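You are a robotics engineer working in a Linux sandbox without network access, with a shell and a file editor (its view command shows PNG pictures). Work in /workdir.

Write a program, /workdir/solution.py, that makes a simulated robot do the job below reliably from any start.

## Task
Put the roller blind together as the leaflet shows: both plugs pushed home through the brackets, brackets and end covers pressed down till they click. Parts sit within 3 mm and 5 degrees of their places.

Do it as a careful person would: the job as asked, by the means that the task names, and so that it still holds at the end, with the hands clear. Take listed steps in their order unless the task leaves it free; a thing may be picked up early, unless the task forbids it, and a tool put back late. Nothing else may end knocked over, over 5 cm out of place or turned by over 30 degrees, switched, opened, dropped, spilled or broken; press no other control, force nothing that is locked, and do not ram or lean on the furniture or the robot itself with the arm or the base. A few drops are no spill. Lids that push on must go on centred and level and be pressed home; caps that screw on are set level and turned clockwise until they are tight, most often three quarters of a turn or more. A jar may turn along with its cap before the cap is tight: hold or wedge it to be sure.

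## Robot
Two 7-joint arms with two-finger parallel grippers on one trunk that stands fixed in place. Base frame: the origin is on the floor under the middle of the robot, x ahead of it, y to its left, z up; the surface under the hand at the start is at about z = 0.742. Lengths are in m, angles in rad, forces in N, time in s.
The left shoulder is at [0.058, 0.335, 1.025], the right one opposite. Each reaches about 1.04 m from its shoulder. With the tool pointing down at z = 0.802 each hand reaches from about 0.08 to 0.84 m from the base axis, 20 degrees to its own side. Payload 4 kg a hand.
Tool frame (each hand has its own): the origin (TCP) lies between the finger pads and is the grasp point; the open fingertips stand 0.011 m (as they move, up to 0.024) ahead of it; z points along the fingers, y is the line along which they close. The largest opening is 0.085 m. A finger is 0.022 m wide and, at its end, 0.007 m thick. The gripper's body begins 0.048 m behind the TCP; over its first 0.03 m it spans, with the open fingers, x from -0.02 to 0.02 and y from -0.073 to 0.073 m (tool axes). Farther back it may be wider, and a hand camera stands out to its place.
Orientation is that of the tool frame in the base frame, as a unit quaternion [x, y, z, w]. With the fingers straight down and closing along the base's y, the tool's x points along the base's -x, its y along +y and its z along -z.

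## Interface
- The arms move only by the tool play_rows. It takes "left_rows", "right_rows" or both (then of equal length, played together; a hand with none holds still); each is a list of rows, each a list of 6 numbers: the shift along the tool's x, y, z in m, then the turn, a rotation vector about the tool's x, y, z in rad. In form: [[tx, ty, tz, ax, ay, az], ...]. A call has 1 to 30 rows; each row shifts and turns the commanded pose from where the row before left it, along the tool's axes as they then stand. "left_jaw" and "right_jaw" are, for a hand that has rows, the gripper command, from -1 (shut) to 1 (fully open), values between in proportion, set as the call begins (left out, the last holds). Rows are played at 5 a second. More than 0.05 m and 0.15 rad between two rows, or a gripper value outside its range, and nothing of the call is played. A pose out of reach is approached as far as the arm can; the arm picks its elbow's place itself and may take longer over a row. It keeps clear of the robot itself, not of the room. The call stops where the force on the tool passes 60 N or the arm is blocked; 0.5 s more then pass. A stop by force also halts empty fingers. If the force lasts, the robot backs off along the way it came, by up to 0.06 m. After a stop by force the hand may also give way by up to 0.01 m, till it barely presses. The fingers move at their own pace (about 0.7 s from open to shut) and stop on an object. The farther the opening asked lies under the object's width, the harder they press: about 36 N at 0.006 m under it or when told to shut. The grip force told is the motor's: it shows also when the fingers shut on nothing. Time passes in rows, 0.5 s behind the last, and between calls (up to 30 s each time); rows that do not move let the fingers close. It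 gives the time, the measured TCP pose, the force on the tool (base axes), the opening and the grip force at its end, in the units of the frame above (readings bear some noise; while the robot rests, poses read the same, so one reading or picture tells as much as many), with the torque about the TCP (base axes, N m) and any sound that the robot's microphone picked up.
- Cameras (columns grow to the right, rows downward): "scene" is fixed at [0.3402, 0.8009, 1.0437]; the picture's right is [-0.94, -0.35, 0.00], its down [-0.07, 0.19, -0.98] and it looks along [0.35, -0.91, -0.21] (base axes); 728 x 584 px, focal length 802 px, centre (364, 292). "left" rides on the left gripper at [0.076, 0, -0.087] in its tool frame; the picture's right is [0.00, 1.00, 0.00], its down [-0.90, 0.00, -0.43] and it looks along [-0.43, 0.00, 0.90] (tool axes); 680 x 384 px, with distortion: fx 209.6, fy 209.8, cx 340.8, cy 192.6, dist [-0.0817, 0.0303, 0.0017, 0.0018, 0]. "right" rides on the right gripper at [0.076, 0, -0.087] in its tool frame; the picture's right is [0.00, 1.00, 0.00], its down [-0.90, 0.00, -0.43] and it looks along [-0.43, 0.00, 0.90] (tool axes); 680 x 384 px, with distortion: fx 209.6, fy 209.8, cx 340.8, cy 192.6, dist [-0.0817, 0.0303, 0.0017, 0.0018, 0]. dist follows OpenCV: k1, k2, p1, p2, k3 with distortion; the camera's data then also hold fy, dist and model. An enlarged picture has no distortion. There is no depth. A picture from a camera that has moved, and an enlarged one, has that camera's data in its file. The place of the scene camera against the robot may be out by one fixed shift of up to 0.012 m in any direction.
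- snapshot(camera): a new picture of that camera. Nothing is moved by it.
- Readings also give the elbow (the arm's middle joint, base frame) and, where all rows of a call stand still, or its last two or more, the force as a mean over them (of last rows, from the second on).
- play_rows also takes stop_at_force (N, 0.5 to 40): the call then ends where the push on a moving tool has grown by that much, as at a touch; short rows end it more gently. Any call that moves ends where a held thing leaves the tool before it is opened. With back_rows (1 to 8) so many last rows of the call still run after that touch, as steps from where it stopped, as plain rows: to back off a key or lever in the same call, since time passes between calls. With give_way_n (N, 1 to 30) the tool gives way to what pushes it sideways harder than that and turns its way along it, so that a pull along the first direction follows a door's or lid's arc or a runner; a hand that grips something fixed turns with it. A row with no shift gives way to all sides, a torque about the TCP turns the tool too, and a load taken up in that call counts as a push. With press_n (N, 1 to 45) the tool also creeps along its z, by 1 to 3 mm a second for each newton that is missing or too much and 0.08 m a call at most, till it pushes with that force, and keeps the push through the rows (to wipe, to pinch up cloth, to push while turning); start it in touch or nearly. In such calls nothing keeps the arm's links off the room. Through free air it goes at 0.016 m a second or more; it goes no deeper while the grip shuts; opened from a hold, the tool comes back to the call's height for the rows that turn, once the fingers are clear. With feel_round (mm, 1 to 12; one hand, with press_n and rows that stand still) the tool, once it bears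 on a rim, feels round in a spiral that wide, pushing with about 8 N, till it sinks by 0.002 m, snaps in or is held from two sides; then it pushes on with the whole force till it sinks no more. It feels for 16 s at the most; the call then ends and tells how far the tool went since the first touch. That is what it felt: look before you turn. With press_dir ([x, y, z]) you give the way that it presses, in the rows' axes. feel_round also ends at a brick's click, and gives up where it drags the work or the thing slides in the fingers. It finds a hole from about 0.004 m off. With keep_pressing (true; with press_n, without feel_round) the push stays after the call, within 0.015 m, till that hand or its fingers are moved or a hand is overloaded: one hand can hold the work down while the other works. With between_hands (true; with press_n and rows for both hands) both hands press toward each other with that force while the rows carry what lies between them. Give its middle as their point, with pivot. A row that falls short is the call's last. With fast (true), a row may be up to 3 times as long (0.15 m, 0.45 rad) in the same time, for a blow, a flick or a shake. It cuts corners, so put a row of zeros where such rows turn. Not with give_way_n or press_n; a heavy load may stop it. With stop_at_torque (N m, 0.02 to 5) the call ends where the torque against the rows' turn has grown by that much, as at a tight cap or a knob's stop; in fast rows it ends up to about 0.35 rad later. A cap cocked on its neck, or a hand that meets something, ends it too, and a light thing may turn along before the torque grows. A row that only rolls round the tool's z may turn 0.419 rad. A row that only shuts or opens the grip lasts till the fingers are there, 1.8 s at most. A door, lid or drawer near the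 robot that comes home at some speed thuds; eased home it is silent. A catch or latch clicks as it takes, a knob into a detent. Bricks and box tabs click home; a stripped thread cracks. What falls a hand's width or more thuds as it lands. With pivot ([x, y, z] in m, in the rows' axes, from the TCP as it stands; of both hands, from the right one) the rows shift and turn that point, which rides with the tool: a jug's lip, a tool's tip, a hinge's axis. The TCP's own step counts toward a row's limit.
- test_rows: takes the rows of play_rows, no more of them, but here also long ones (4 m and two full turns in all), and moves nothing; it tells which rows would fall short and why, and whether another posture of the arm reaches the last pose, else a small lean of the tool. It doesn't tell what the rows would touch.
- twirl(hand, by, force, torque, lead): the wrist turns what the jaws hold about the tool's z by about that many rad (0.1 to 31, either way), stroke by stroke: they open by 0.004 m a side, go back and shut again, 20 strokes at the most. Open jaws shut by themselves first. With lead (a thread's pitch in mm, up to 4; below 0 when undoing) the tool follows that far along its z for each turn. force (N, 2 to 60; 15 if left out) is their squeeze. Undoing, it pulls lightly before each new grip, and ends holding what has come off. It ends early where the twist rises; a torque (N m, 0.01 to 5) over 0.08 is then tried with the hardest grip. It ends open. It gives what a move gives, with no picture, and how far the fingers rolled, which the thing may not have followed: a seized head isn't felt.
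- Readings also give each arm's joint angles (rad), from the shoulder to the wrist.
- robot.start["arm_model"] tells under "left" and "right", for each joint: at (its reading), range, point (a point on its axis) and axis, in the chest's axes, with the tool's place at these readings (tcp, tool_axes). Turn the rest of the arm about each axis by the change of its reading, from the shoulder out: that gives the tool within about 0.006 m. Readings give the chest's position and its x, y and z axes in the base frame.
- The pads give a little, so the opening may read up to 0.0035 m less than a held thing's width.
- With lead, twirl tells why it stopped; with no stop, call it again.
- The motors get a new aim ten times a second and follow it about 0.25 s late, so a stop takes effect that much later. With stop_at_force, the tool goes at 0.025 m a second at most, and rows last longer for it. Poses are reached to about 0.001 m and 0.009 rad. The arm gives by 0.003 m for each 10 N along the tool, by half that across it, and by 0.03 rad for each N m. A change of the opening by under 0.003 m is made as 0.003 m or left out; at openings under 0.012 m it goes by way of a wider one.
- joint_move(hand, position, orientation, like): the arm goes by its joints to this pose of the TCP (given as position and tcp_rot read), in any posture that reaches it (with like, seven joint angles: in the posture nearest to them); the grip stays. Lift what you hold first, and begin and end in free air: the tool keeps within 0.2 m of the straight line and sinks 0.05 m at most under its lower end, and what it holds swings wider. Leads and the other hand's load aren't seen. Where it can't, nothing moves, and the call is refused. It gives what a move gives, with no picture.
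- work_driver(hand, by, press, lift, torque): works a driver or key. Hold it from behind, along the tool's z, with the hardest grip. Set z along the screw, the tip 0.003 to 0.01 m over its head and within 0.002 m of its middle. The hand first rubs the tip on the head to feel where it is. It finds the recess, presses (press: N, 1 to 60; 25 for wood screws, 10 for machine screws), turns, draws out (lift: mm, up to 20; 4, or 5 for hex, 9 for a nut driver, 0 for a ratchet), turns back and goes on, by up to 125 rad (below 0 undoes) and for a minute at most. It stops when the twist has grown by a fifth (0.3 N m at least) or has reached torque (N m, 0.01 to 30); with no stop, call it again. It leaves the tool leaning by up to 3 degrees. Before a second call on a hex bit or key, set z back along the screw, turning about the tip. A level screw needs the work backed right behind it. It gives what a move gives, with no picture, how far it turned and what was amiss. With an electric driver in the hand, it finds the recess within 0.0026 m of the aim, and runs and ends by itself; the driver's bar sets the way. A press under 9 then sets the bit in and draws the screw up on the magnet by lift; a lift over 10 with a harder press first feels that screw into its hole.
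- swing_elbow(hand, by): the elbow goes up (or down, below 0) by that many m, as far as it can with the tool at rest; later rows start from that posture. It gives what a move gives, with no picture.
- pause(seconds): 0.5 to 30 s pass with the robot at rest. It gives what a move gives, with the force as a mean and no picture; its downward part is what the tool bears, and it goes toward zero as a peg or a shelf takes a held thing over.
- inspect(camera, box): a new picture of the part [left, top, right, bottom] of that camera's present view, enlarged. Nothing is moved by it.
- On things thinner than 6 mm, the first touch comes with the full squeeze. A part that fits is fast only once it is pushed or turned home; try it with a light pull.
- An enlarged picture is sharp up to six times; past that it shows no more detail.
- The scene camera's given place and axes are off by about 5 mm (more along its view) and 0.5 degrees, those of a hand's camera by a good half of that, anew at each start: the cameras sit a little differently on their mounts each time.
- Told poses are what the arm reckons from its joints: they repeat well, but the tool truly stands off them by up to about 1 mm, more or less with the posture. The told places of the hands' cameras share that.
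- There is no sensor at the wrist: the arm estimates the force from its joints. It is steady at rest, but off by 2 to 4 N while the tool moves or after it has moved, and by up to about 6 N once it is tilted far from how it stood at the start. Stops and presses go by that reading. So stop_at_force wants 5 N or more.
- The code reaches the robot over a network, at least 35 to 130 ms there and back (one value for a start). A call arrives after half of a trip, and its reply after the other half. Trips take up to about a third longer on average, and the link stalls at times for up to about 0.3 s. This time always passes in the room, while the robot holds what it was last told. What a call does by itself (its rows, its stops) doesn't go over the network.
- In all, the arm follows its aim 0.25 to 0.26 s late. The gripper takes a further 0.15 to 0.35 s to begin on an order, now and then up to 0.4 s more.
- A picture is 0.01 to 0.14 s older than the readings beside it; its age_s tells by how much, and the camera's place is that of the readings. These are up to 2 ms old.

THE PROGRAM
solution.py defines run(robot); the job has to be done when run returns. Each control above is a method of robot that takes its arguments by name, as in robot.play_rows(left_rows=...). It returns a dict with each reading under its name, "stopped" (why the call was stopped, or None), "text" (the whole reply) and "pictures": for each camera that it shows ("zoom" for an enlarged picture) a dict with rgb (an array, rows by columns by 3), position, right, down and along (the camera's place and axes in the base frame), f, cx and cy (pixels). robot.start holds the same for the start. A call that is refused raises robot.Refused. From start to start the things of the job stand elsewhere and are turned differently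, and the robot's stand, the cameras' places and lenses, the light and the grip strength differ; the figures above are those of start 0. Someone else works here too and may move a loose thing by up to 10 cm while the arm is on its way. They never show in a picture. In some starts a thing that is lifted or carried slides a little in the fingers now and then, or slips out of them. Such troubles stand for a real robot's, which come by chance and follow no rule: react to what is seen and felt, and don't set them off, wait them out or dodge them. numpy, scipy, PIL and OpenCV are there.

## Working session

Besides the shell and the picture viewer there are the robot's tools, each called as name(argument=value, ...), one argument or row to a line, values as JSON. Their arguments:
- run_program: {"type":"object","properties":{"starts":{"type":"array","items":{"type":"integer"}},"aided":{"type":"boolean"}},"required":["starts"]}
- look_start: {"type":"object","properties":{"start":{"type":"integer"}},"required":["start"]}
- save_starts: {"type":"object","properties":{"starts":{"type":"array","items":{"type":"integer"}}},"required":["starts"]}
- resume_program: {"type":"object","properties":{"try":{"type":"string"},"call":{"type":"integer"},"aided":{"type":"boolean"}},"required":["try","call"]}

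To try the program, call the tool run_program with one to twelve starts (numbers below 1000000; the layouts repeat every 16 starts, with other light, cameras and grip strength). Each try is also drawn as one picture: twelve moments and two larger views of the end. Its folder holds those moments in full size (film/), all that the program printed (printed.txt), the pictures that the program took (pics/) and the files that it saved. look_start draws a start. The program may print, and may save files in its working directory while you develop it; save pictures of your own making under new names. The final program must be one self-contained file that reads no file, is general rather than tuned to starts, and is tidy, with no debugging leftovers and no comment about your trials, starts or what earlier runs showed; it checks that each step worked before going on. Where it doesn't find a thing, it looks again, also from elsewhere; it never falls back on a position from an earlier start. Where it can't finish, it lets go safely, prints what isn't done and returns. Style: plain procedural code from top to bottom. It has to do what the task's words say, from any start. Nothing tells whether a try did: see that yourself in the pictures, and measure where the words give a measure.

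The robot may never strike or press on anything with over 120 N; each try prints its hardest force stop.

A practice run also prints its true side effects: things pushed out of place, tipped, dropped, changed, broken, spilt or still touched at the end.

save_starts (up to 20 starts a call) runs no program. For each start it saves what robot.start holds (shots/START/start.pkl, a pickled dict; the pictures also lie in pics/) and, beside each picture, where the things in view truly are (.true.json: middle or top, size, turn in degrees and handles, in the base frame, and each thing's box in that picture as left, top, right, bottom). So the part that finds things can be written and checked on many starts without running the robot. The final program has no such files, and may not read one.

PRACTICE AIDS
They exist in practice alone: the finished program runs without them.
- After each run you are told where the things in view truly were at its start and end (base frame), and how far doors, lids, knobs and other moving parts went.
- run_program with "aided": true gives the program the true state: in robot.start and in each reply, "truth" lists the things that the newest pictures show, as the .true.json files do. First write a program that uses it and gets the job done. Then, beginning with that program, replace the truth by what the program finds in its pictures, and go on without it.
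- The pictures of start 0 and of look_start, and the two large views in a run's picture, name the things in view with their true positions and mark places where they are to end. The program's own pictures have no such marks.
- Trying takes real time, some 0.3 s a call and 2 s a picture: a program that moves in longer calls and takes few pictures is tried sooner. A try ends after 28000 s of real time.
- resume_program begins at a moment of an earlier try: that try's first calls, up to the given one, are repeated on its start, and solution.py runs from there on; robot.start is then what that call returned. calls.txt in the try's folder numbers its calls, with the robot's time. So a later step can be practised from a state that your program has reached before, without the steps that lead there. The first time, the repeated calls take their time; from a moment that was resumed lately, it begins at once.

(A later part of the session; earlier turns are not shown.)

View /workdir/dev/m.png

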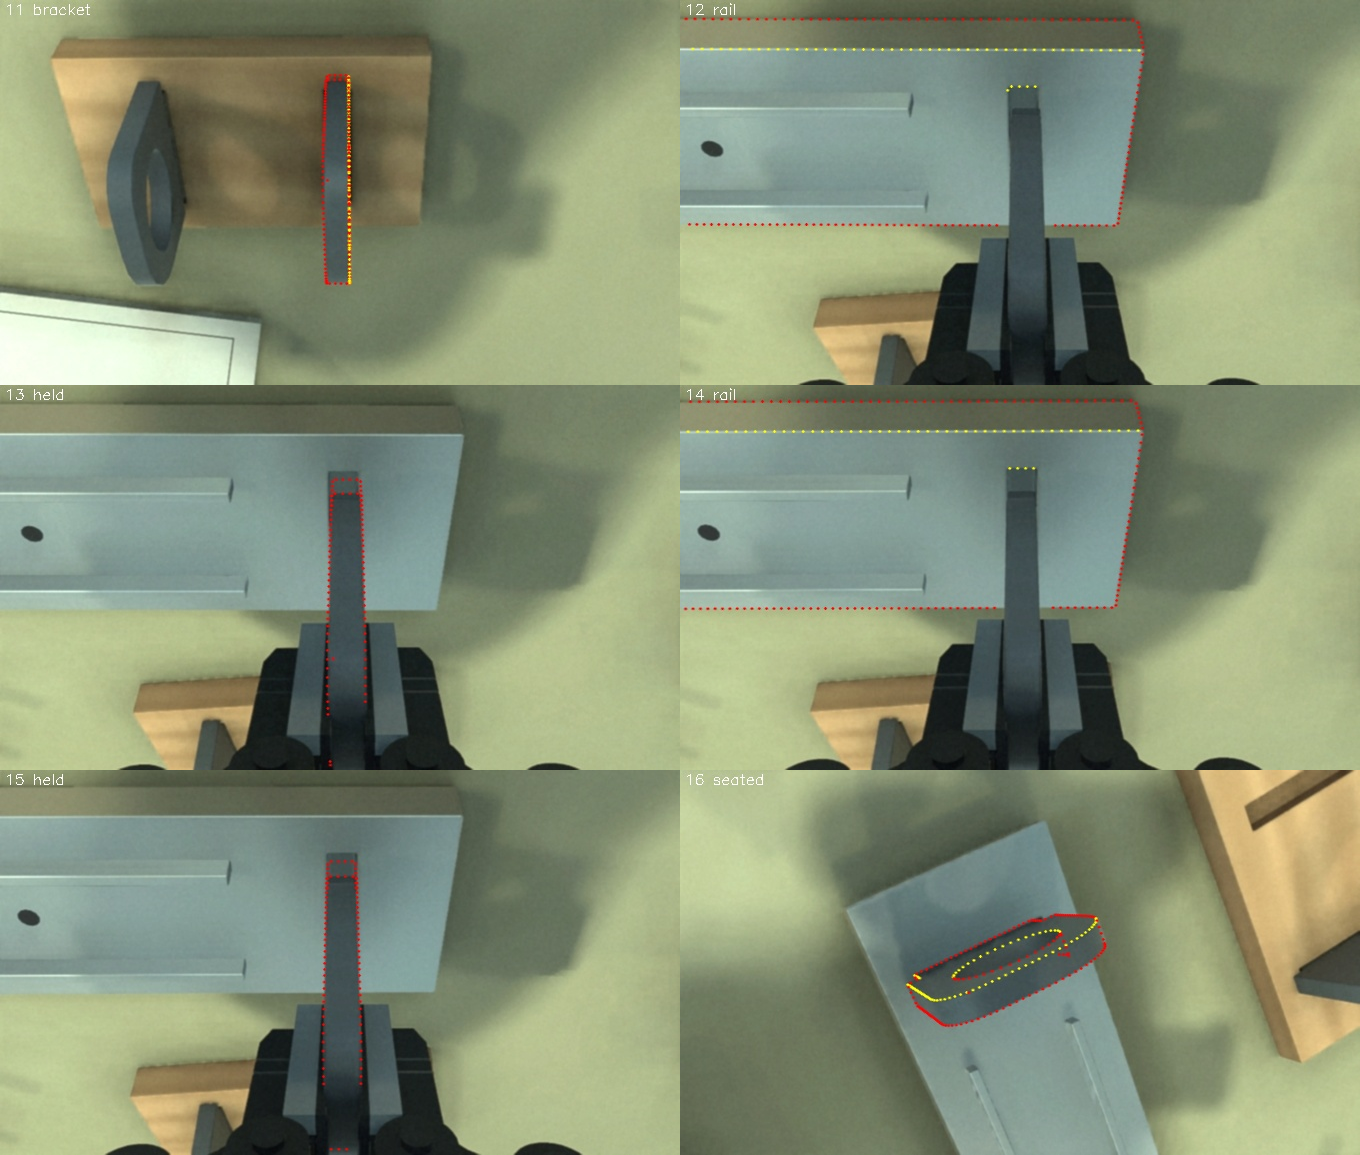

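```bash
cd /workdir; ls -la . src dev runs; cat src/a_head.py src/b_shapes.py
```

```text
.:
total 60
drwxr-xr-x  8 agent agent  4096 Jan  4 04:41 .
drwxr-xr-x 22 root  root   4096 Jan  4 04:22 ..
drwxr-xr-x  2 agent agent  4096 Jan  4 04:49 dev
drwxr-xr-x  2 agent agent  4096 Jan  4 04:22 pics
drwxr-xr-x  8 agent agent  4096 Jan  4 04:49 runs
drwxr-xr-x 18 agent agent  4096 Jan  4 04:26 shots
-rw-r--r--  1 agent agent 28566 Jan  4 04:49 solution.py
drwxr-xr-x  2 agent agent  4096 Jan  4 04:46 src
drwxr-xr-x  3 agent agent  4096 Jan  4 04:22 start0

dev:
total 10900
drwxr-xr-x 2 agent agent    4096 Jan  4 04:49 .
drwxr-xr-x 8 agent agent    4096 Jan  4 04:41 ..
-rw-r--r-- 1 agent agent    1399 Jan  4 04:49 dbg.py
-rw-r--r-- 1 agent agent    2364 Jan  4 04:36 e1.py
-rw-r--r-- 1 agent agent    4803 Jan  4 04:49 e2.py
-rw-r--r-- 1 agent agent    3230 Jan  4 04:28 lib0.py
-rw-r--r-- 1 agent agent    3643 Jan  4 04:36 lib1.py
-rw-r--r-- 1 agent agent 1537918 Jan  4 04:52 m.png
-rw-r--r-- 1 agent agent 2367016 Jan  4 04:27 m0.png
-rw-r--r-- 1 agent agent 2513159 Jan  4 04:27 m1.png
-rw-r--r-- 1 agent agent 2140361 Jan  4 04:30 m2.png
-rw-r--r-- 1 agent agent 2539105 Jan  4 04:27 m3.png
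-rw-r--r-- 1 agent agent     814 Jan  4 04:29 mont.py
-rw-r--r-- 1 agent agent     457 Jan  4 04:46 mount0.pkl
-rw-r--r-- 1 agent agent    2698 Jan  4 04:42 t1.py
-rw-r--r-- 1 agent agent     456 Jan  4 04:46 t2.py
-rw-r--r-- 1 agent agent     313 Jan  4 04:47 t3.py
-rw-r--r-- 1 agent agent    2764 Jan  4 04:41 vis.py

runs:
total 32
drwxr-xr-x 8 agent agent 4096 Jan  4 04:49 .
drwxr-xr-x 8 agent agent 4096 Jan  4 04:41 ..
drwxr-xr-x 4 agent agent 4096 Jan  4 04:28 002_start0
drwxr-xr-x 4 agent agent 4096 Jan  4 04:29 003_start0
drwxr-xr-x 4 agent agent 4096 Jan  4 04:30 004_start0
drwxr-xr-x 4 agent agent 4096 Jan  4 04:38 005_start0
drwxr-xr-x 4 agent agent 4096 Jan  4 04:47 006_start7
drwxr-xr-x 4 agent agent 4096 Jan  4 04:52 007_start0

src:
total 36
drwxr-xr-x 2 agent agent 4096 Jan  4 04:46 .
drwxr-xr-x 8 agent agent 4096 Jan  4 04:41 ..
-rw-r--r-- 1 agent agent 1999 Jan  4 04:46 a_head.py
-rw-r--r-- 1 agent agent 7034 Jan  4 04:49 b_shapes.py
-rw-r--r-- 1 agent agent 8012 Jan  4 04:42 c_fit.py
-rw-r--r-- 1 agent agent 5319 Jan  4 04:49 d_move.py
"""Puts the roller blind together: brackets, roller, spring plug, idle plug, end covers.

Parts are found by fitting their edges to enlarged pictures of the hand cameras. Poses are
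4 x 4 matrices in the base frame, lengths are in m, angles in rad and forces in N.
"""
from types import SimpleNamespace as Record

import cv2
import numpy as np
from scipy import ndimage
from scipy.spatial.transform import Rotation

MM = 0.001
DEG = np.pi / 180
X, Y, Z = np.eye(3)
HANDS = ("left", "right")
OTHER = {"left": "right", "right": "left"}


class Failed(Exception):
    """A step could not be done."""


# ---------------------------------------------------------------- geometry

def rot(vector):
    return Rotation.from_rotvec(vector).as_matrix()


def rotvec(matrix):
    return Rotation.from_matrix(matrix).as_rotvec()


def frame(place=(0, 0, 0), axes=np.eye(3)):
    pose = np.eye(4)
    pose[:3, :3], pose[:3, 3] = axes, place
    return pose


def inv(pose):
    return frame(-pose[:3, :3].T @ pose[:3, 3], pose[:3, :3].T)


def apply(pose, points):
    return np.asarray(points) @ pose[:3, :3].T + pose[:3, 3]


def shifted(pose, by):
    return frame(pose[:3, 3] + by, pose[:3, :3])


def unit(vectors):
    return vectors / (np.linalg.norm(vectors, axis=-1, keepdims=True) + 1e-12)


def wrap(angle):
    return (angle + np.pi) % (2 * np.pi) - np.pi


def heading(vector):
    return np.arctan2(vector[1], vector[0])


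def apart(a, b):
    """The distance and the angle between two poses."""
    return np.linalg.norm(a[:3, 3] - b[:3, 3]), np.linalg.norm(rotvec(a[:3, :3].T @ b[:3, :3]))


# ---------------------------------------------------------------- the robot

SHOULDER = np.array([0.058, 0.335, 1.025])
UPPER_ARM, FOREARM, WRIST_TO_TOOL = 0.4208, 0.3143, 0.3095
JOINT_LIMITS = np.array([3.054, 2.199, 3.054, 2.531, 3.054, 2.042, 3.054])
WIDEST = 0.085
CAMERA = frame((0.076, 0, -0.087), rot(-25.5 * DEG * Y) @ rot(90 * DEG * Z))
PIXEL_MIDDLE = 0.5
STILL = [0.0] * 6

state = Record()


# ---------------------------------------------------------------- shapes of the parts

def loft(rings, caps=(True, True)):
    """Edges of the skin over polygons that follow each other along x.

    An edge is (start, end, normal of one face, normal of the other). Polygons that run
    counter-clockwise in y and z make a body, clockwise ones a hole.
    """
    rings = np.array(rings, float)
    ahead = np.roll(rings, -1, axis=1)
    faces = unit(np.cross(ahead[:-1] - rings[:-1], rings[1:] - rings[:-1]))
    edges = []
    for j in range(rings.shape[1]):
        sides = [-X, *faces[:, j], X]
        for i in range(len(rings)):
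            if (i > 0 or caps[0]) and (i < len(rings) - 1 or caps[1]):
                edges.append((rings[i, j], ahead[i, j], sides[i], sides[i + 1]))
            if i > 0:
                edges.append((rings[i - 1, j], rings[i, j], faces[i - 1, j - 1], faces[i - 1, j]))
    return edges


def prism(outline, start, end, caps=(True, True)):
    return loft([[(x, *corner) for corner in outline] for x in (start, end)], caps)


def circle(radius, height=0.0):
    angles = np.arange(40) * np.pi / 20
    return np.c_[radius * np.cos(angles), height + radius * np.sin(angles)]


def lathe(profile, caps=(True, True)):
    return loft([[(x, *corner) for corner in circle(radius)] for x, radius in profile], caps)


def block(low, high):
    return prism([(low[1], low[2]), (high[1], low[2]), (high[1], high[2]), (low[1], high[2])], low[0], high[0])


def brick(low, high):
    """A convex solid: the normals and the offsets of its faces."""
    return np.r_[np.eye(3), -np.eye(3)], np.r_[high, np.negative(low)]


def drum(start, end, radius):
    normals = np.c_[np.zeros(20), circle(1.0)[::2]]
    return np.r_[normals, [X, -X]], np.r_[np.full(20, 0.987 * radius), end, -start]


def shape(edges, solids, spacing=2.0):
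    """Points along the edges, and the solids that may hide them. Takes mm, gives m."""
    rows = []
    for start, end, first, second in edges:
        length = np.linalg.norm(end - start)
        count = max(1, round(length / spacing + 0.01))
        rows += [np.r_[start + (end - start) * (k + 0.5) / count, (end - start) / length, first, second, length / count]
                 for k in range(count)]
    rows = np.array(rows)
    return Record(points=rows[:, :3] * MM, tangents=rows[:, 3:6], first=rows[:, 6:9], second=rows[:, 9:12],
                  lengths=rows[:, 12] * MM, sharp=np.sum(rows[:, 6:9] * rows[:, 9:12], axis=1) < 0.8,
                  solids=[(normals, offsets * MM) for normals, offsets in solids])


def rail_shape(length=200.0, width=28.0, height=12.0, slot=174.6, slot_x=3.5, slot_y=18.5):
    """Origin in the middle of the top face, x along the rail."""
    edges = block((-length, -width, -height), (length, width, 0))
    for x in (-slot, slot):
        corners = np.array([(x - slot_x, -slot_y, 0), (x + slot_x, -slot_y, 0), (x + slot_x, slot_y, 0), (x - slot_x, slot_y, 0)])
        edges += [(corners[k - 1], corners[k], Z, Z) for k in range(4)]
    return shape(edges, [brick((-length, -width, -height), (length, width, 0))])


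def bracket_shape(thick=3.0, width=21.7, height=44.7, wide=20.0, narrow=10.9, hole=13.5, axis=23.0, tab=18.0, depth=9.7):
    """Origin in the middle between its shoulders, x through the hole, y toward the widely rounded corner."""
    halves = [[(tab, -depth), (tab, 0), (width, 0)] + [(width - r + r * np.cos(a), height - r + r * np.sin(a))
                                                       for a in np.linspace(0, np.pi / 2, 7)] for r in (wide, narrow)]
    edges = prism(halves[0] + [(-y, z) for y, z in halves[1][::-1]], -thick, thick) + prism(circle(hole, axis)[::-1], -thick, thick)
    solids = [brick((-thick, -tab, -depth), (thick, tab, axis - hole)), brick((-thick, hole, 0), (thick, width, height - wide)),
              brick((-thick, -width, 0), (thick, -hole, height - narrow)), brick((-thick, -hole, axis + hole), (thick, 5, height - 1))]
    return shape(edges, solids, 1.5)


def rest_shape(length=50.0, width=28.0, height=12.0):
    """The block that the brackets stand in. Origin in the middle of the top face."""
    low, high = (-length, -width, -height), (length, width, 0)
    return shape(block(low, high), [brick(low, high)])


def plug_shape(length, shaft=12.9, head=19.55, thick=12.0, lead=3.0, tip=9.8):
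    """Origin in the middle of the head's inner face, x toward the tip."""
    edges = lathe([(-thick, head - 0.8), (0.8 - thick, head), (0, head)])
    edges += lathe([(0, shaft), (length - lead, shaft), (length, tip)], (False, True))
    return shape(edges, [drum(0.8 - thick, 0, head), drum(0, length - lead, shaft)], 1.5)


def roller_shape(length=170.8, cloth=160.0, radius=22.0, tube=14.8):
    """Origin in the middle, x along the tube."""
    edges = lathe([(-cloth, radius), (cloth, radius)])
    edges += lathe([(-length, tube), (-cloth, tube)]) + lathe([(cloth, tube), (length, tube)])
    return shape(edges, [drum(-cloth, cloth, radius), drum(-length, length, tube)], 2.5)


def cover_shape(thick=11.9, width=25.55, height=25.5, gap=16.0, roof=15.45, wall=2.5, lip=2.5):
    """Origin in the middle, x along the rail, z toward the closed end."""
    half = [(gap, roof), (gap, -height), (width, -height), (width, height)]
    face = half + [(-y, z) for y, z in half[::-1]]
    edges = [edge for edge in prism(face, -thick, thick) if edge[0][0] == edge[1][0] or abs(edge[0][1]) > gap + 1]
    solids = [brick((-thick, -width, height - wall), (thick, width, height))]
    for side in (-1, 1):
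        span = sorted((side * (width - wall), side * width))
        solids.append(brick((-thick, span[0], -height), (thick, span[1], height)))
        x = sorted((side * (thick - lip), side * thick))
        solids += [brick((x[0], -width, roof), (x[1], width, height)), brick((x[0], gap, -height), (x[1], width, height)),
                   brick((x[0], -width, -height), (x[1], -gap, height))]
    return shape(edges, solids, 1.5)


def fingertip(opening):
    """How far the fingertips stand ahead of the TCP."""
    return 0.011 + 0.0533 * (np.sqrt(1 - ((opening / 2 - 0.0052) / 0.057) ** 2) - 0.756)


def hand_boxes(opening):
    """Boxes (lowest and highest corner, in mm and the tool's axes) that hold the fingers and their links."""
    tip, half = fingertip(opening) / MM, opening / 2 / MM
    knuckle = max(half + 30, 62)
    right = [((-11, half, tip - 38), (11, half + 7.5, tip)), ((-7.5, half + 7, tip - 46), (7.5, half + 13, tip - 12)),
             ((-19.5, half - 1, tip - 60), (19.5, half + 13, tip - 45)), ((-14, half + 10, tip - 62), (14, half + 31, tip - 47)),
             ((-20, max(half - 15, 1), -50), (20, knuckle, tip - 60)), ((-20, 0, -80), (20, knuckle, -48))]
    return right + [((low[0], -high[1], low[2]), (high[0], -low[1], high[2])) for low, high in right]



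RAIL, BRACKET, REST, ROLLER, COVER = rail_shape(), bracket_shape(), rest_shape(), roller_shape(), cover_shape()
SPRING_PLUG, IDLE_PLUG = plug_shape(55.0), plug_shape(28.0)
```

```bash
cd /workdir; cat src/c_fit.py src/d_move.py
```

```text
# ---------------------------------------------------------------- fitting shapes to pictures

def make_view(hand, picture, tool, gap):
    """An enlarged picture as brightness and two colour contrasts, with its camera."""
    logs = np.log(cv2.GaussianBlur(picture["rgb"].astype(np.float32), (0, 0), 0.8) + 12)
    red, green, blue = np.moveaxis(logs, 2, 0)
    image = np.dstack([logs.mean(axis=2), 3 * (blue - (red + green) / 2), 2 * (red - green)])
    axes = Rotation.from_matrix(np.array([picture["right"], picture["down"], picture["along"]]).T).as_matrix()
    return Record(hand=hand, image=image, told=frame(picture["position"], axes), f=picture["f"],
                  centre=np.array([picture["cx"], picture["cy"]]) - PIXEL_MIDDLE, tool=tool, gap=gap, hiders=[])


def camera_of(view):
    return view.told @ state.mount[view.hand]


def pixels(view, points):
    """Where points given in the camera's axes lie in the picture."""
    return points[..., :2] / np.maximum(points[..., 2:], 1e-3) * view.f + view.centre


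def sample(image, where):
    flat = where.reshape(-1, 2).astype(np.float32)
    grid = np.pad(flat, ((0, -len(flat) % 512), (0, 0))).reshape(-1, 512, 2)
    values = cv2.remap(image, grid, None, cv2.INTER_LINEAR, borderMode=cv2.BORDER_REPLICATE)
    return values.reshape(-1, *image.shape[2:])[:len(flat)].reshape(*where.shape[:-1], *image.shape[2:])


def in_picture(view, where, margin):
    return np.all((where > margin) & (where < np.array(view.image.shape[1::-1]) - 1 - margin), axis=-1)


def hidden(points, eye, solids, margin):
    """Which points lie behind one of the solids, these grown by margin."""
    covered = np.zeros(len(points), bool)
    for normals, offsets in solids:
        room = offsets + margin - points @ normals.T
        rate = (eye - points) @ normals.T
        crossing = room / np.where(np.abs(rate) < 1e-12, 1e-12, rate)
        enter = np.where(rate < 0, crossing, 0).max(axis=1)
        leave = np.where(rate >= 0, crossing, 1).min(axis=1)
        covered |= np.maximum(enter, 0) < np.minimum(leave, 1)
    return covered


def outline(form, pose, view, occluded=True):
    """The edge points of a shape that the view shows, with their normals in the picture.

    The normal of a point on the silhouette points out of the shape.
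    """
    camera = camera_of(view)
    to_camera = inv(camera) @ pose
    eye = inv(to_camera)[:3, 3]
    sight = unit(eye - form.points)
    first, second = np.sum(sight * form.first, axis=1), np.sum(sight * form.second, axis=1)
    rim = first * second < 0
    seen = apply(to_camera, form.points)
    keep = (rim | form.sharp & (np.minimum(first, second) > 0) | (first == second) & (first > 0.1)) & (seen[:, 2] > 0.03)
    index = np.flatnonzero(keep & (in_picture(view, pixels(view, seen), 4) | (not occluded)))
    index = index[~hidden(form.points[index], eye, form.solids, -0.15 * MM)]
    for solids, place, margin in view.hiders if occluded else []:
        index = index[~hidden(apply(inv(place) @ pose, form.points[index]), apply(inv(place), camera[:3, 3]), solids, margin)]
    across = np.cross(sight[index], form.tangents[index])
    lengths = form.lengths[index] * np.linalg.norm(across, axis=1)
    across *= np.where(np.sum(across * (form.first + form.second)[index], axis=1) < 0, -1, 1)[:, None]
    normals = unit((across @ to_camera[:3, :3].T)[:, :2])
    return Record(index=index, seen=seen[index], where=pixels(view, seen[index]), normals=normals,
                  lengths=lengths, rim=rim[index])


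def find_edges(form, pose, view, tolerance):
    """Looks across each edge of a shape for the edge in the picture, about tolerance far."""
    edge = outline(form, pose, view)
    if len(edge.index) < 5:
        return None
    scale = view.f / np.median(edge.seen[:, 2])
    spread = max(tolerance * scale, 1.0)
    steps = np.arange(-int(2 * spread + 3), int(2 * spread + 3) + 1)
    along = edge.normals[:, ::-1] * [1, -1] * max(0.35 * MM * scale, 0.7)
    where = edge.where[:, None] + steps[None, :, None] * edge.normals[:, None]
    profile = sum(sample(view.image, where + k * along[:, None]) for k in (-1, 0, 1)) / 3
    slope = np.linalg.norm(np.gradient(ndimage.gaussian_filter1d(profile, 0.6 + 0.06 * spread, axis=1), axis=1), axis=2)
    slope *= in_picture(view, where, 1)
    left, middle, right = slope[:, :-2], slope[:, 1:-1], slope[:, 2:]
    merit = (middle >= left) * (middle > right) * middle ** 2 / (middle + 0.08) ** 1.5 * np.exp(-0.5 * (steps[1:-1] / spread) ** 2)
    rows, best = np.arange(len(merit)), merit.argmax(axis=1)
    left, middle, right = left[rows, best], middle[rows, best], right[rows, best]
    offset = steps[1:-1][best] + np.clip(0.5 * (right - left) / np.maximum(2 * middle - left - right, 1e-6), -1, 1)
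    target = edge.where + offset[:, None] * edge.normals
    edge.planes = unit(np.c_[edge.normals, -np.sum(edge.normals * (target - view.centre), axis=1) / view.f])
    edge.strength = (merit.max(axis=1) > 0) * middle ** 2 / (middle ** 2 + 0.025 ** 2)
    edge.noise = np.hypot(0.15 * MM, 0.5 / scale)
    edge.miss = np.abs(offset) / scale
    return edge


def fit(form, pose, views, spread, axes=np.eye(3), start=2 * MM, calibrate=False):
    """Moves a shape till its edges lie on those in the views.

    spread tells how far it may be from the given pose, along and about the given axes. With
    calibrate, the mounts of the views' cameras are corrected too. The result holds the pose,
    its uncertainty, the length of edge in view and the share of it that was found.
    """
    given, basis = pose, np.kron(np.eye(2), axes.T)
    prior = np.zeros((18, 18))
    prior[:6, :6] = basis.T @ np.diag(1 / np.square(spread)) @ basis
    prior[6:, 6:] = np.diag(1 / np.square(np.tile([3 * MM] * 3 + [0.4 * DEG] * 3, 2) * (1 if calibrate else 1e-4)))
    mounts = {hand: np.eye(4) if calibrate else state.mount[hand] for hand in HANDS}
    tolerances = [start * 0.6 ** k for k in range(12) if start * 0.6 ** k > 0.35 * MM] + [0.35 * MM] * 2
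    for tolerance in tolerances:
        found = [(view, edge) for view in views if (edge := find_edges(form, pose, view, tolerance))]
        for _ in range(3):
            errors = [np.r_[now[:3, 3] - then[:3, 3], rotvec(now[:3, :3] @ then[:3, :3].T)]
                      for now, then in [(pose, given)] + [(state.mount[hand], mounts[hand]) for hand in HANDS]]
            normal, pull = prior.copy(), prior @ np.concatenate(errors)
            for view, edge in found:
                camera = camera_of(view)
                arms = form.points[edge.index] @ pose[:3, :3].T
                seen = apply(inv(camera), arms + pose[:3, 3])
                miss = np.sum(seen * edge.planes, axis=1)
                planes = edge.planes @ camera[:3, :3].T
                rates = np.zeros((len(miss), 18))
                rates[:, :6] = np.c_[planes, np.cross(arms, planes)]
                column = 6 + 6 * HANDS.index(view.hand)
                rates[:, column:column + 6] = -np.c_[edge.planes, np.cross(seen, edge.planes)]
                weights = edge.strength * edge.lengths / (8 * MM) / edge.noise ** 2
                weights /= (1 + (miss / max(0.8 * tolerance, 1.5 * edge.noise)) ** 2) ** 2
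                normal += rates.T @ (rates * weights[:, None])
                pull += rates.T @ (weights * miss)
            step = -np.linalg.solve(normal, pull)
            pose = frame(pose[:3, 3] + step[:3], rot(step[3:6]) @ pose[:3, :3])
            for hand, change in zip(HANDS, step[6:].reshape(2, 6)):
                if calibrate:
                    state.mount[hand] = state.mount[hand] @ frame(change[:3], rot(change[3:]))
    length = sum(edge.lengths.sum() for _, edge in found)
    matched = sum(np.sum(edge.lengths * edge.strength * np.exp(-0.5 * (edge.miss / (2 * edge.noise)) ** 2)) for _, edge in found)
    return Record(pose=pose, length=length, share=matched / max(length, 0.02),
                  doubt=np.sqrt(np.diag(basis @ np.linalg.inv(normal)[:6, :6] @ basis.T)))


# ---------------------------------------------------------------- moving the arms

def act(name, **arguments):
    reply = getattr(state.robot, name)(**arguments)
    if "left_position" in reply:
        state.reading = reply
    return reply


def tool(hand):
    return frame(state.reading[f"{hand}_position"], Rotation.from_quat(state.reading[f"{hand}_tcp_rot"]).as_matrix())


def gap(hand):
    return state.reading[f"{hand}_finger_gap"]


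def force(hand):
    return np.array(state.reading[f"{hand}_contact_force"])


def upright(yaw, lean=0.0, toward=0.0):
    """Tool axes with the camera's side at the heading yaw, the fingers leaning from straight down toward a heading."""
    return rot(lean * np.array([np.sin(toward), -np.cos(toward), 0])) @ rot(yaw * Z) @ np.diag([1.0, -1, -1])


def euler(axes, bent_back=False):
    """Angles about z, y and z again of a stack of rotations."""
    sign = -1 if bent_back else 1
    return np.c_[np.arctan2(sign * axes[:, 1, 2], sign * axes[:, 0, 2]), sign * np.arccos(np.clip(axes[:, 2, 2], -1, 1)),
                 np.arctan2(sign * axes[:, 2, 1], -sign * axes[:, 2, 0])]


def posture(hand, pose):
    """The easiest joint angles for a tool pose and how awkward they are (inf when out of reach)."""
    side = 1 if hand == "left" else -1
    reach = pose[:3, 3] - WRIST_TO_TOOL * pose[:3, 2] - SHOULDER * [1, side, 1]
    distance = np.linalg.norm(reach)
    if not 0.27 < distance < UPPER_ARM + FOREARM - 0.008:
        return None, np.inf
    along = reach / distance
    ahead = (distance ** 2 + UPPER_ARM ** 2 - FOREARM ** 2) / (2 * distance)
    sideways = unit(np.cross(Z, along))
    swivel = np.radians(np.arange(-30, 61, 10))
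    out = np.cos(swivel)[:, None] * np.cross(along, sideways) + side * np.sin(swivel)[:, None] * sideways
    upper = (ahead * along + np.sqrt(UPPER_ARM ** 2 - ahead ** 2) * out) / UPPER_ARM
    fore = unit(reach - UPPER_ARM * upper)
    hinge = unit(np.cross(upper, fore))
    shoulder = euler(np.stack([np.cross(hinge, upper), hinge, upper], axis=2))
    elbow = np.arccos(np.sum(upper * fore, axis=1))
    wrist = np.stack([np.cross(hinge, fore), hinge, fore], axis=1) @ pose[:3, :3] @ np.diag([-1.0, -1, 1])
    joints = np.vstack([np.c_[shoulder, elbow, euler(wrist, back)] for back in (False, True)]) * [-side, 1, side, 1, side, 1, side]
    room = (JOINT_LIMITS - np.abs(joints)).min(axis=1)
    cost = (0.4 * np.tile(swivel - 0.15, 2) ** 2 + 0.15 * joints[:, 4] ** 2 + 0.03 * joints[:, 6] ** 2
            + 3 * np.maximum(0.45 - np.abs(joints[:, 5]), 0) + 4 * np.maximum(0.5 - room, 0)
            + 2 * np.maximum(0.7 - joints[:, 3], 0) + np.where(room < 0.12, np.inf, 0))
    return joints[cost.argmin()], cost.min()


def rows_between(start, goal, step=0.03):
    turn = rotvec(start[:3, :3].T @ goal[:3, :3])
    way = start[:3, :3].T @ (goal[:3, 3] - start[:3, 3])
    count = max(1, int(np.ceil(max(np.linalg.norm(way) / step, np.linalg.norm(turn) / 0.12))))
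    return [np.r_[rot(-turn * k / count) @ way / count, turn / count].tolist() for k in range(count)]


def play(hand, rows, opening=None, **options):
    if opening is not None:
        options[f"{hand}_jaw"] = float(np.clip(2 * opening / WIDEST - 1, -1, 1))
    for first in range(0, len(rows), 30):
        reply = act("play_rows", **{f"{hand}_rows": rows[first:first + 30]}, **options)
        if reply["stopped"]:
            break
    return reply


def aim(hand):
    """The commanded pose: the last goal while the tool is there, else the pose that is read."""
    distance, angle = apart(state.aim[hand], tool(hand))
    return state.aim[hand] if distance < 1.8 * MM and angle < 1.0 * DEG else tool(hand)


def glide(hand, goal, step=0.03, **options):
    """Moves the tool along a straight line."""
    rows = rows_between(aim(hand), goal, step) + [STILL]
    state.aim[hand] = goal
    return play(hand, rows, **options)


def joint_move(hand, goal):
    state.aim[hand] = goal
    return act("joint_move", hand=hand, position=goal[:3, 3].tolist(), like=posture(hand, goal)[0].tolist(),
               orientation=Rotation.from_matrix(goal[:3, :3]).as_quat().tolist())


def look(hand, point, half):
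    """An enlarged view round a point, about half wide to its top and its bottom."""
    lens = state.lens[hand]
    seen = apply(inv(tool(hand) @ CAMERA @ state.mount[hand]), point)
    flat = seen[:2] / seen[2]
    square = flat @ flat
    middle = lens["f"] * flat * (1 + lens["dist"][0] * square + lens["dist"][1] * square ** 2) + [lens["cx"], lens["cy"]]
    size = np.array(lens["rgb"].shape[1::-1])
    box = size * np.clip(2 * half * lens["f"] / seen[2] / size[1], 1 / 6, 1)
    corner = np.clip(middle - box / 2, 0, size - box)
    reply = act("inspect", camera=hand, box=np.r_[corner, corner + box].round().astype(int).tolist())
    view = make_view(hand, reply["pictures"]["zoom"], tool(hand), gap(hand))
    view.hiders = [([(n, d * MM) for n, d in (brick(*box) for box in hand_boxes(gap(hand)))], tool(hand), 0.4 * MM)]
    return view


def viewpoint(point, axes, distance, above=0.25):
    """The tool pose from which the camera sees a point at a distance, above its picture's middle by an angle."""
    sight = apply(CAMERA, distance * np.array([0, -np.sin(above), np.cos(above)]))
    return frame(point - axes @ sight, axes)
```

```bash
cd /workdir; cat dev/dbg.py dev/vis.py dev/mont.py dev/e2.py
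```

```text
import pickle
np.set_printoptions(suppress=True, precision=2, linewidth=200)
_n = [0]
def show(T): return '%s %s' % (np.round(T[:3, 3] * 1e3, 2), np.round(Rotation.from_matrix(T[:3, :3]).as_euler('ZYX', degrees=True), 2))
def dd(A, B): return '%s %s' % (np.round((A[:3, 3] - B[:3, 3]) * 1e3, 2), np.round(np.degrees(rotvec(A[:3, :3] @ B[:3, :3].T)), 2))
def to_bgr(view):
    l, b, r = np.moveaxis(view.image, 2, 0); b = b / 3; r = r / 2
    m = l - b / 3
    return np.clip(np.exp(np.dstack([m + b, m - r / 2, m + r / 2])) - 12, 0, 255).astype(np.uint8)
def dump(tag, view, items):
    im = to_bgr(view); im = np.clip(im * (130 / max(im.mean(), 60)), 0, 255).astype(np.uint8).copy()
    for form, pose in items:
        e = outline(form, pose, view)
        for w, rim in zip(e.where, e.rim):
            cv2.circle(im, (int(w[0] * 16), int(w[1] * 16)), 12, (0, 0, 255) if rim else (0, 255, 255), -1, cv2.LINE_AA, 4)
    _n[0] += 1
    cv2.putText(im, '%d %s' % (_n[0], tag), (4, 14), 0, 0.5, (255, 255, 255))
    cv2.imwrite('dbg_%03d_%s.jpg' % (_n[0], tag.replace(' ', '_')), im)
def told(tag, hand, r, goal=None):
    extra = [l for l in r['text'].split('\n') if not l.startswith(('left_', 'right_', 'chest', 'time', 'left joints', 'right joints'))]
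    print(tag, 't', r['time'], 'at', dd(tool(hand), goal) if goal is not None else show(tool(hand)), 'F', force(hand), 'gap', gap(hand), extra)
import sys, pickle, glob, json
sys.path.insert(0, '/workdir/dev')
from mont import mont
for f in sorted(glob.glob('/workdir/src/[a-y]_*.py')): exec(compile(open(f).read(), f, 'exec'))
if 'state' not in globals():
    state = Record(); PIXEL_MIDDLE = 0.5
state.mount = {h: np.eye(4) for h in HANDS}
np.set_printoptions(suppress=True, precision=2, linewidth=170)
def to_bgr(view):
    l, b, r = np.moveaxis(view.image, 2, 0); b = b / 3; r = r / 2
    m = l - b / 3
    return np.clip(np.exp(np.dstack([m + b, m - r / 2, m + r / 2])) - 12, 0, 255).astype(np.uint8)
def draw(view, items, gain=1.0):
    im = np.clip(to_bgr(view) * gain, 0, 255).astype(np.uint8).copy()
    for form, pose in items:
        e = outline(form, pose, view)
        for w, rim in zip(e.where, e.rim):
            cv2.circle(im, (int(w[0] * 16), int(w[1] * 16)), 16, (0, 0, 255) if rim else (0, 255, 255), -1, cv2.LINE_AA, 4)
    return im
def show(T): return '%s %s' % (np.round(T[:3, 3] * 1e3, 2), np.round(Rotation.from_matrix(T[:3, :3]).as_euler('ZYX', degrees=True), 2))
def fit_dims(maker, dims, groups, spread, fixed={}, iters=5, tol=0.6 * MM, mounts=False):
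    """groups: list of [pose, views]; the dims are shared"""
    names = list(dims); d = np.array([dims[k] for k in names], float)
    for it in range(iters):
        form = maker(**dict(zip(names, d)), **fixed)
        for g in groups: g[0] = fit(form, g[0], g[1], spread, start=tol, calibrate=mounts).pose
        dP = []
        for k in range(len(d)):
            e = d.copy(); e[k] += 1e-4
            dP.append((maker(**dict(zip(names, e)), **fixed).points - form.points) / 1e-4)
        n = len(d) + 6 * len(groups)
        H = np.diag(np.r_[np.full(len(d), 1 / 2.0 ** 2), np.tile(1 / np.square(spread), len(groups))]); b = np.zeros(n)
        for gi, (pose, views) in enumerate(groups):
            for v in views:
                e = find_edges(form, pose, v, tol)
                if e is None: continue
                cam = camera_of(v); arms = form.points[e.index] @ pose[:3, :3].T
                miss = np.sum(apply(inv(cam), arms + pose[:3, 3]) * e.planes, 1); pl = e.planes @ cam[:3, :3].T
                J = np.zeros((len(miss), n))
                for k in range(len(d)): J[:, k] = np.sum(dP[k][e.index] @ pose[:3, :3].T * pl, 1)
                J[:, len(d) + 6 * gi:len(d) + 6 * gi + 6] = np.c_[pl, np.cross(arms, pl)]
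                w = e.strength * e.lengths / (8 * MM) / e.noise ** 2 / (1 + (miss / tol) ** 2) ** 2
                H += J.T @ (J * w[:, None]); b += J.T @ (w * miss)
        d -= np.linalg.solve(H, b)[:len(d)]
    sd = np.sqrt(np.diag(np.linalg.inv(H)))
    print(' '.join('%s=%.2f(%.2f)' % (k, v, s) for k, v, s in zip(names, d, sd)))
    return maker(**dict(zip(names, d)), **fixed)
import sys, glob, cv2, numpy as np
def mont(files, out, cols=2, rot=False, scale=1.0):
    ims=[cv2.imread(f) if isinstance(f,str) else f for f in files]
    if rot: ims=[i[::-1,::-1] for i in ims]
    if scale!=1: ims=[cv2.resize(i,None,fx=scale,fy=scale,interpolation=cv2.INTER_AREA if scale<1 else cv2.INTER_CUBIC) for i in ims]
    h=max(i.shape[0] for i in ims); w=max(i.shape[1] for i in ims)
    rows=(len(ims)+cols-1)//cols
    M=np.zeros((rows*h,cols*w,3),np.uint8)
    for k,i in enumerate(ims):
        M[k//cols*h:k//cols*h+i.shape[0],k%cols*w:k%cols*w+i.shape[1]]=i
    cv2.imwrite(out,M)
if __name__=='__main__':
    a=sys.argv[1:]
    rot='-r' in a
    if rot: a.remove('-r')
    sc=1.0
    if '-s' in a:
        i=a.index('-s'); sc=float(a[i+1]); del a[i:i+2]
    mont(a[2:],a[0],int(a[1]),rot,sc)
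def truth(name):
    return [t for t in state.robot.start['truth'] if t['name'] == name]
TABLE = np.array([5 * MM] * 3 + [0.05 * DEG, 0.05 * DEG, 3 * DEG])
def best_tool(hand, poses):
    return min(poses, key=lambda p: posture(hand, p)[1])
FLIP = frame(axes=rot(np.pi * Z))
def run(robot):
    state.robot = robot; state.reading = robot.start; state.mount = {h: np.eye(4) for h in HANDS}; state.lens = robot.start['pictures']
    state.aim = {h: tool(h) for h in HANDS}
    t = truth('blind rail')[0]
    rail = frame(np.array(t['centre']) + [0, 0, 0.003], rot(t['yaw'] * DEG * Z))
    joint_move('right', frame([0.4, -0.3, 1.0], upright(0, 0.15))); joint_move('left', frame([0.4, 0.3, 1.0], upright(0, 0.15)))
    for hand, s in (('right', 1), ('left', -1)):
        views = []
        joint_move(hand, viewpoint(apply(rail, [s * 0.08, 0, 0]), upright(0, 0.15), 0.33)); views.append(look(hand, rail[:3, 3], 0.14))
        end = apply(rail, [s * 0.17, 0, 0])
        for yaw, lean, toward in ((0, 0.1, 0), (1.7, 0.25, -1.5), (-1.7, 0.25, 1.5), (3.0 * -s * 0.8, 0.35, 0)):
            joint_move(hand, viewpoint(end, upright(yaw, lean, toward), 0.2)); views.append(look(hand, end, 0.045))
        r = fit(RAIL, rail, views[:1], TABLE * 2, start=5 * MM)
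        for st in (5, 2): r = fit(RAIL, r.pose, views, TABLE, start=st * MM, calibrate=True)
        print(hand, show(r.pose), r.share, show(state.mount[hand]))
        for v in views: dump('cal', v, [(RAIL, r.pose)])
        joint_move(hand, frame([0.4, -s * 0.35, 1.0], upright(0, 0.15)))
    rail = r.pose
    hand = 'left'
    for t, s in zip(sorted(truth('blind bracket'), key=lambda t: -t['centre'][1]), (-1, 1)):
        B = frame(np.array(t['centre']) - [0, 0, 0.0172], rot(t['yaw'] * DEG * Z))
        lean = 20 * DEG if s < 0 else 30 * DEG
        # grasp in the bracket's axes: closing along x
        z = np.array([0, np.sin(lean), -np.cos(lean)])
        G = frame(np.array([0, 0, 0.038]) - 0.003 * z, np.c_[np.cross(-X, z), -X, z])
        print('posture', posture(hand, B @ G)[1], (B @ G)[:3, 0])
        back = lambda T, d: T @ frame([0, 0, -d])
        play(hand, [STILL], opening=0.03)
        joint_move(hand, shifted(B @ G, [-0.02, 0, 0.09]))
        v = look(hand, apply(B, [0, 0, 0.02]), 0.05)
        r = fit(BRACKET, B, [v], TABLE * [1, 1, 0.1, 10, 10, 1], start=2 * MM); B = r.pose
        print('bracket', show(B), r.share, r.doubt * 1e3); dump('bracket', v, [(BRACKET, B)])
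        glide(hand, back(B @ G, 0.04)); told('down', hand, glide(hand, B @ G, 0.01), B @ G)
        told('grip', hand, play(hand, [STILL], opening=0), B @ G)
        held = inv(tool(hand)) @ B
        told('lift', hand, glide(hand, shifted(B @ G, 0.09 * Z), 0.015))
        seat = rail @ frame([s * 0.1746, 0, 0])
        HELD = np.array([2 * MM, 0.5 * MM, 2 * MM, 0.3 * DEG, 3 * DEG, 0.3 * DEG])
        joint_move(hand, shifted(seat @ inv(held), 0.1 * Z))
        glide(hand, shifted(seat @ inv(held), 0.016 * Z))
        for k in range(2):
            v = look(hand, apply(seat, [0, 0, 0.015]), 0.042)
            r = fit(BRACKET, tool(hand) @ held, [v], HELD, tool(hand)[:3, :3], start=1.5 * MM)
            print('in hand', dd(inv(tool(hand)) @ r.pose, held), r.share, r.doubt * 1e3); held = inv(tool(hand)) @ r.pose
            v.hiders.append((BRACKET.solids, r.pose, 1 * MM))
            q = fit(RAIL, rail, [v], TABLE * [1, 1, 0.1, 1, 1, 0.1], start=2 * MM)
            print('rail', dd(q.pose @ frame([s * 0.1746, 0, 0]), seat), q.share); seat = q.pose @ frame([s * 0.1746, 0, 0])
            dump('rail', v, [(RAIL, q.pose)]); v.hiders.pop(); dump('held', v, [(BRACKET, r.pose)])
            goal = seat @ inv(held)
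            told('over', hand, glide(hand, shifted(goal, 0.012 * Z)), goal)
        down = (tool(hand)[:3, :3].T @ -Z).tolist()
        told('touch', hand, glide(hand, shifted(goal, -0.002 * Z), 0.001, stop_at_force=6), goal)
        told('feel', hand, play(hand, [STILL] * 5, press_n=15, press_dir=down, feel_round=3), goal)
        for f in (25, 35, 45, 2):
            told('press %d' % f, hand, play(hand, [STILL] * 8, press_n=f, press_dir=down), goal)
        told('open', hand, play(hand, [STILL], opening=0.03), goal)
        told('up', hand, glide(hand, shifted(tool(hand), 0.09 * Z)), goal)
        joint_move(hand, viewpoint(seat[:3, 3], upright(-s * 1.2, 0.3, 0), 0.2)); v = look(hand, apply(seat, [0, 0, 0.02]), 0.045)
        r = fit(BRACKET, seat, [v], TABLE * [1, 1, 1, 20, 20, 1]); v.hiders.append((BRACKET.solids, r.pose, 1 * MM)); q = fit(RAIL, rail, [v], TABLE); v.hiders.pop()
        print('seated', show(inv(q.pose) @ r.pose), r.share); dump('seated', v, [(BRACKET, r.pose)])
        glide(hand, shifted(tool(hand), 0.06 * Z))
    print('MOUNT', {h: state.mount[h].round(6).tolist() for h in HANDS})
```

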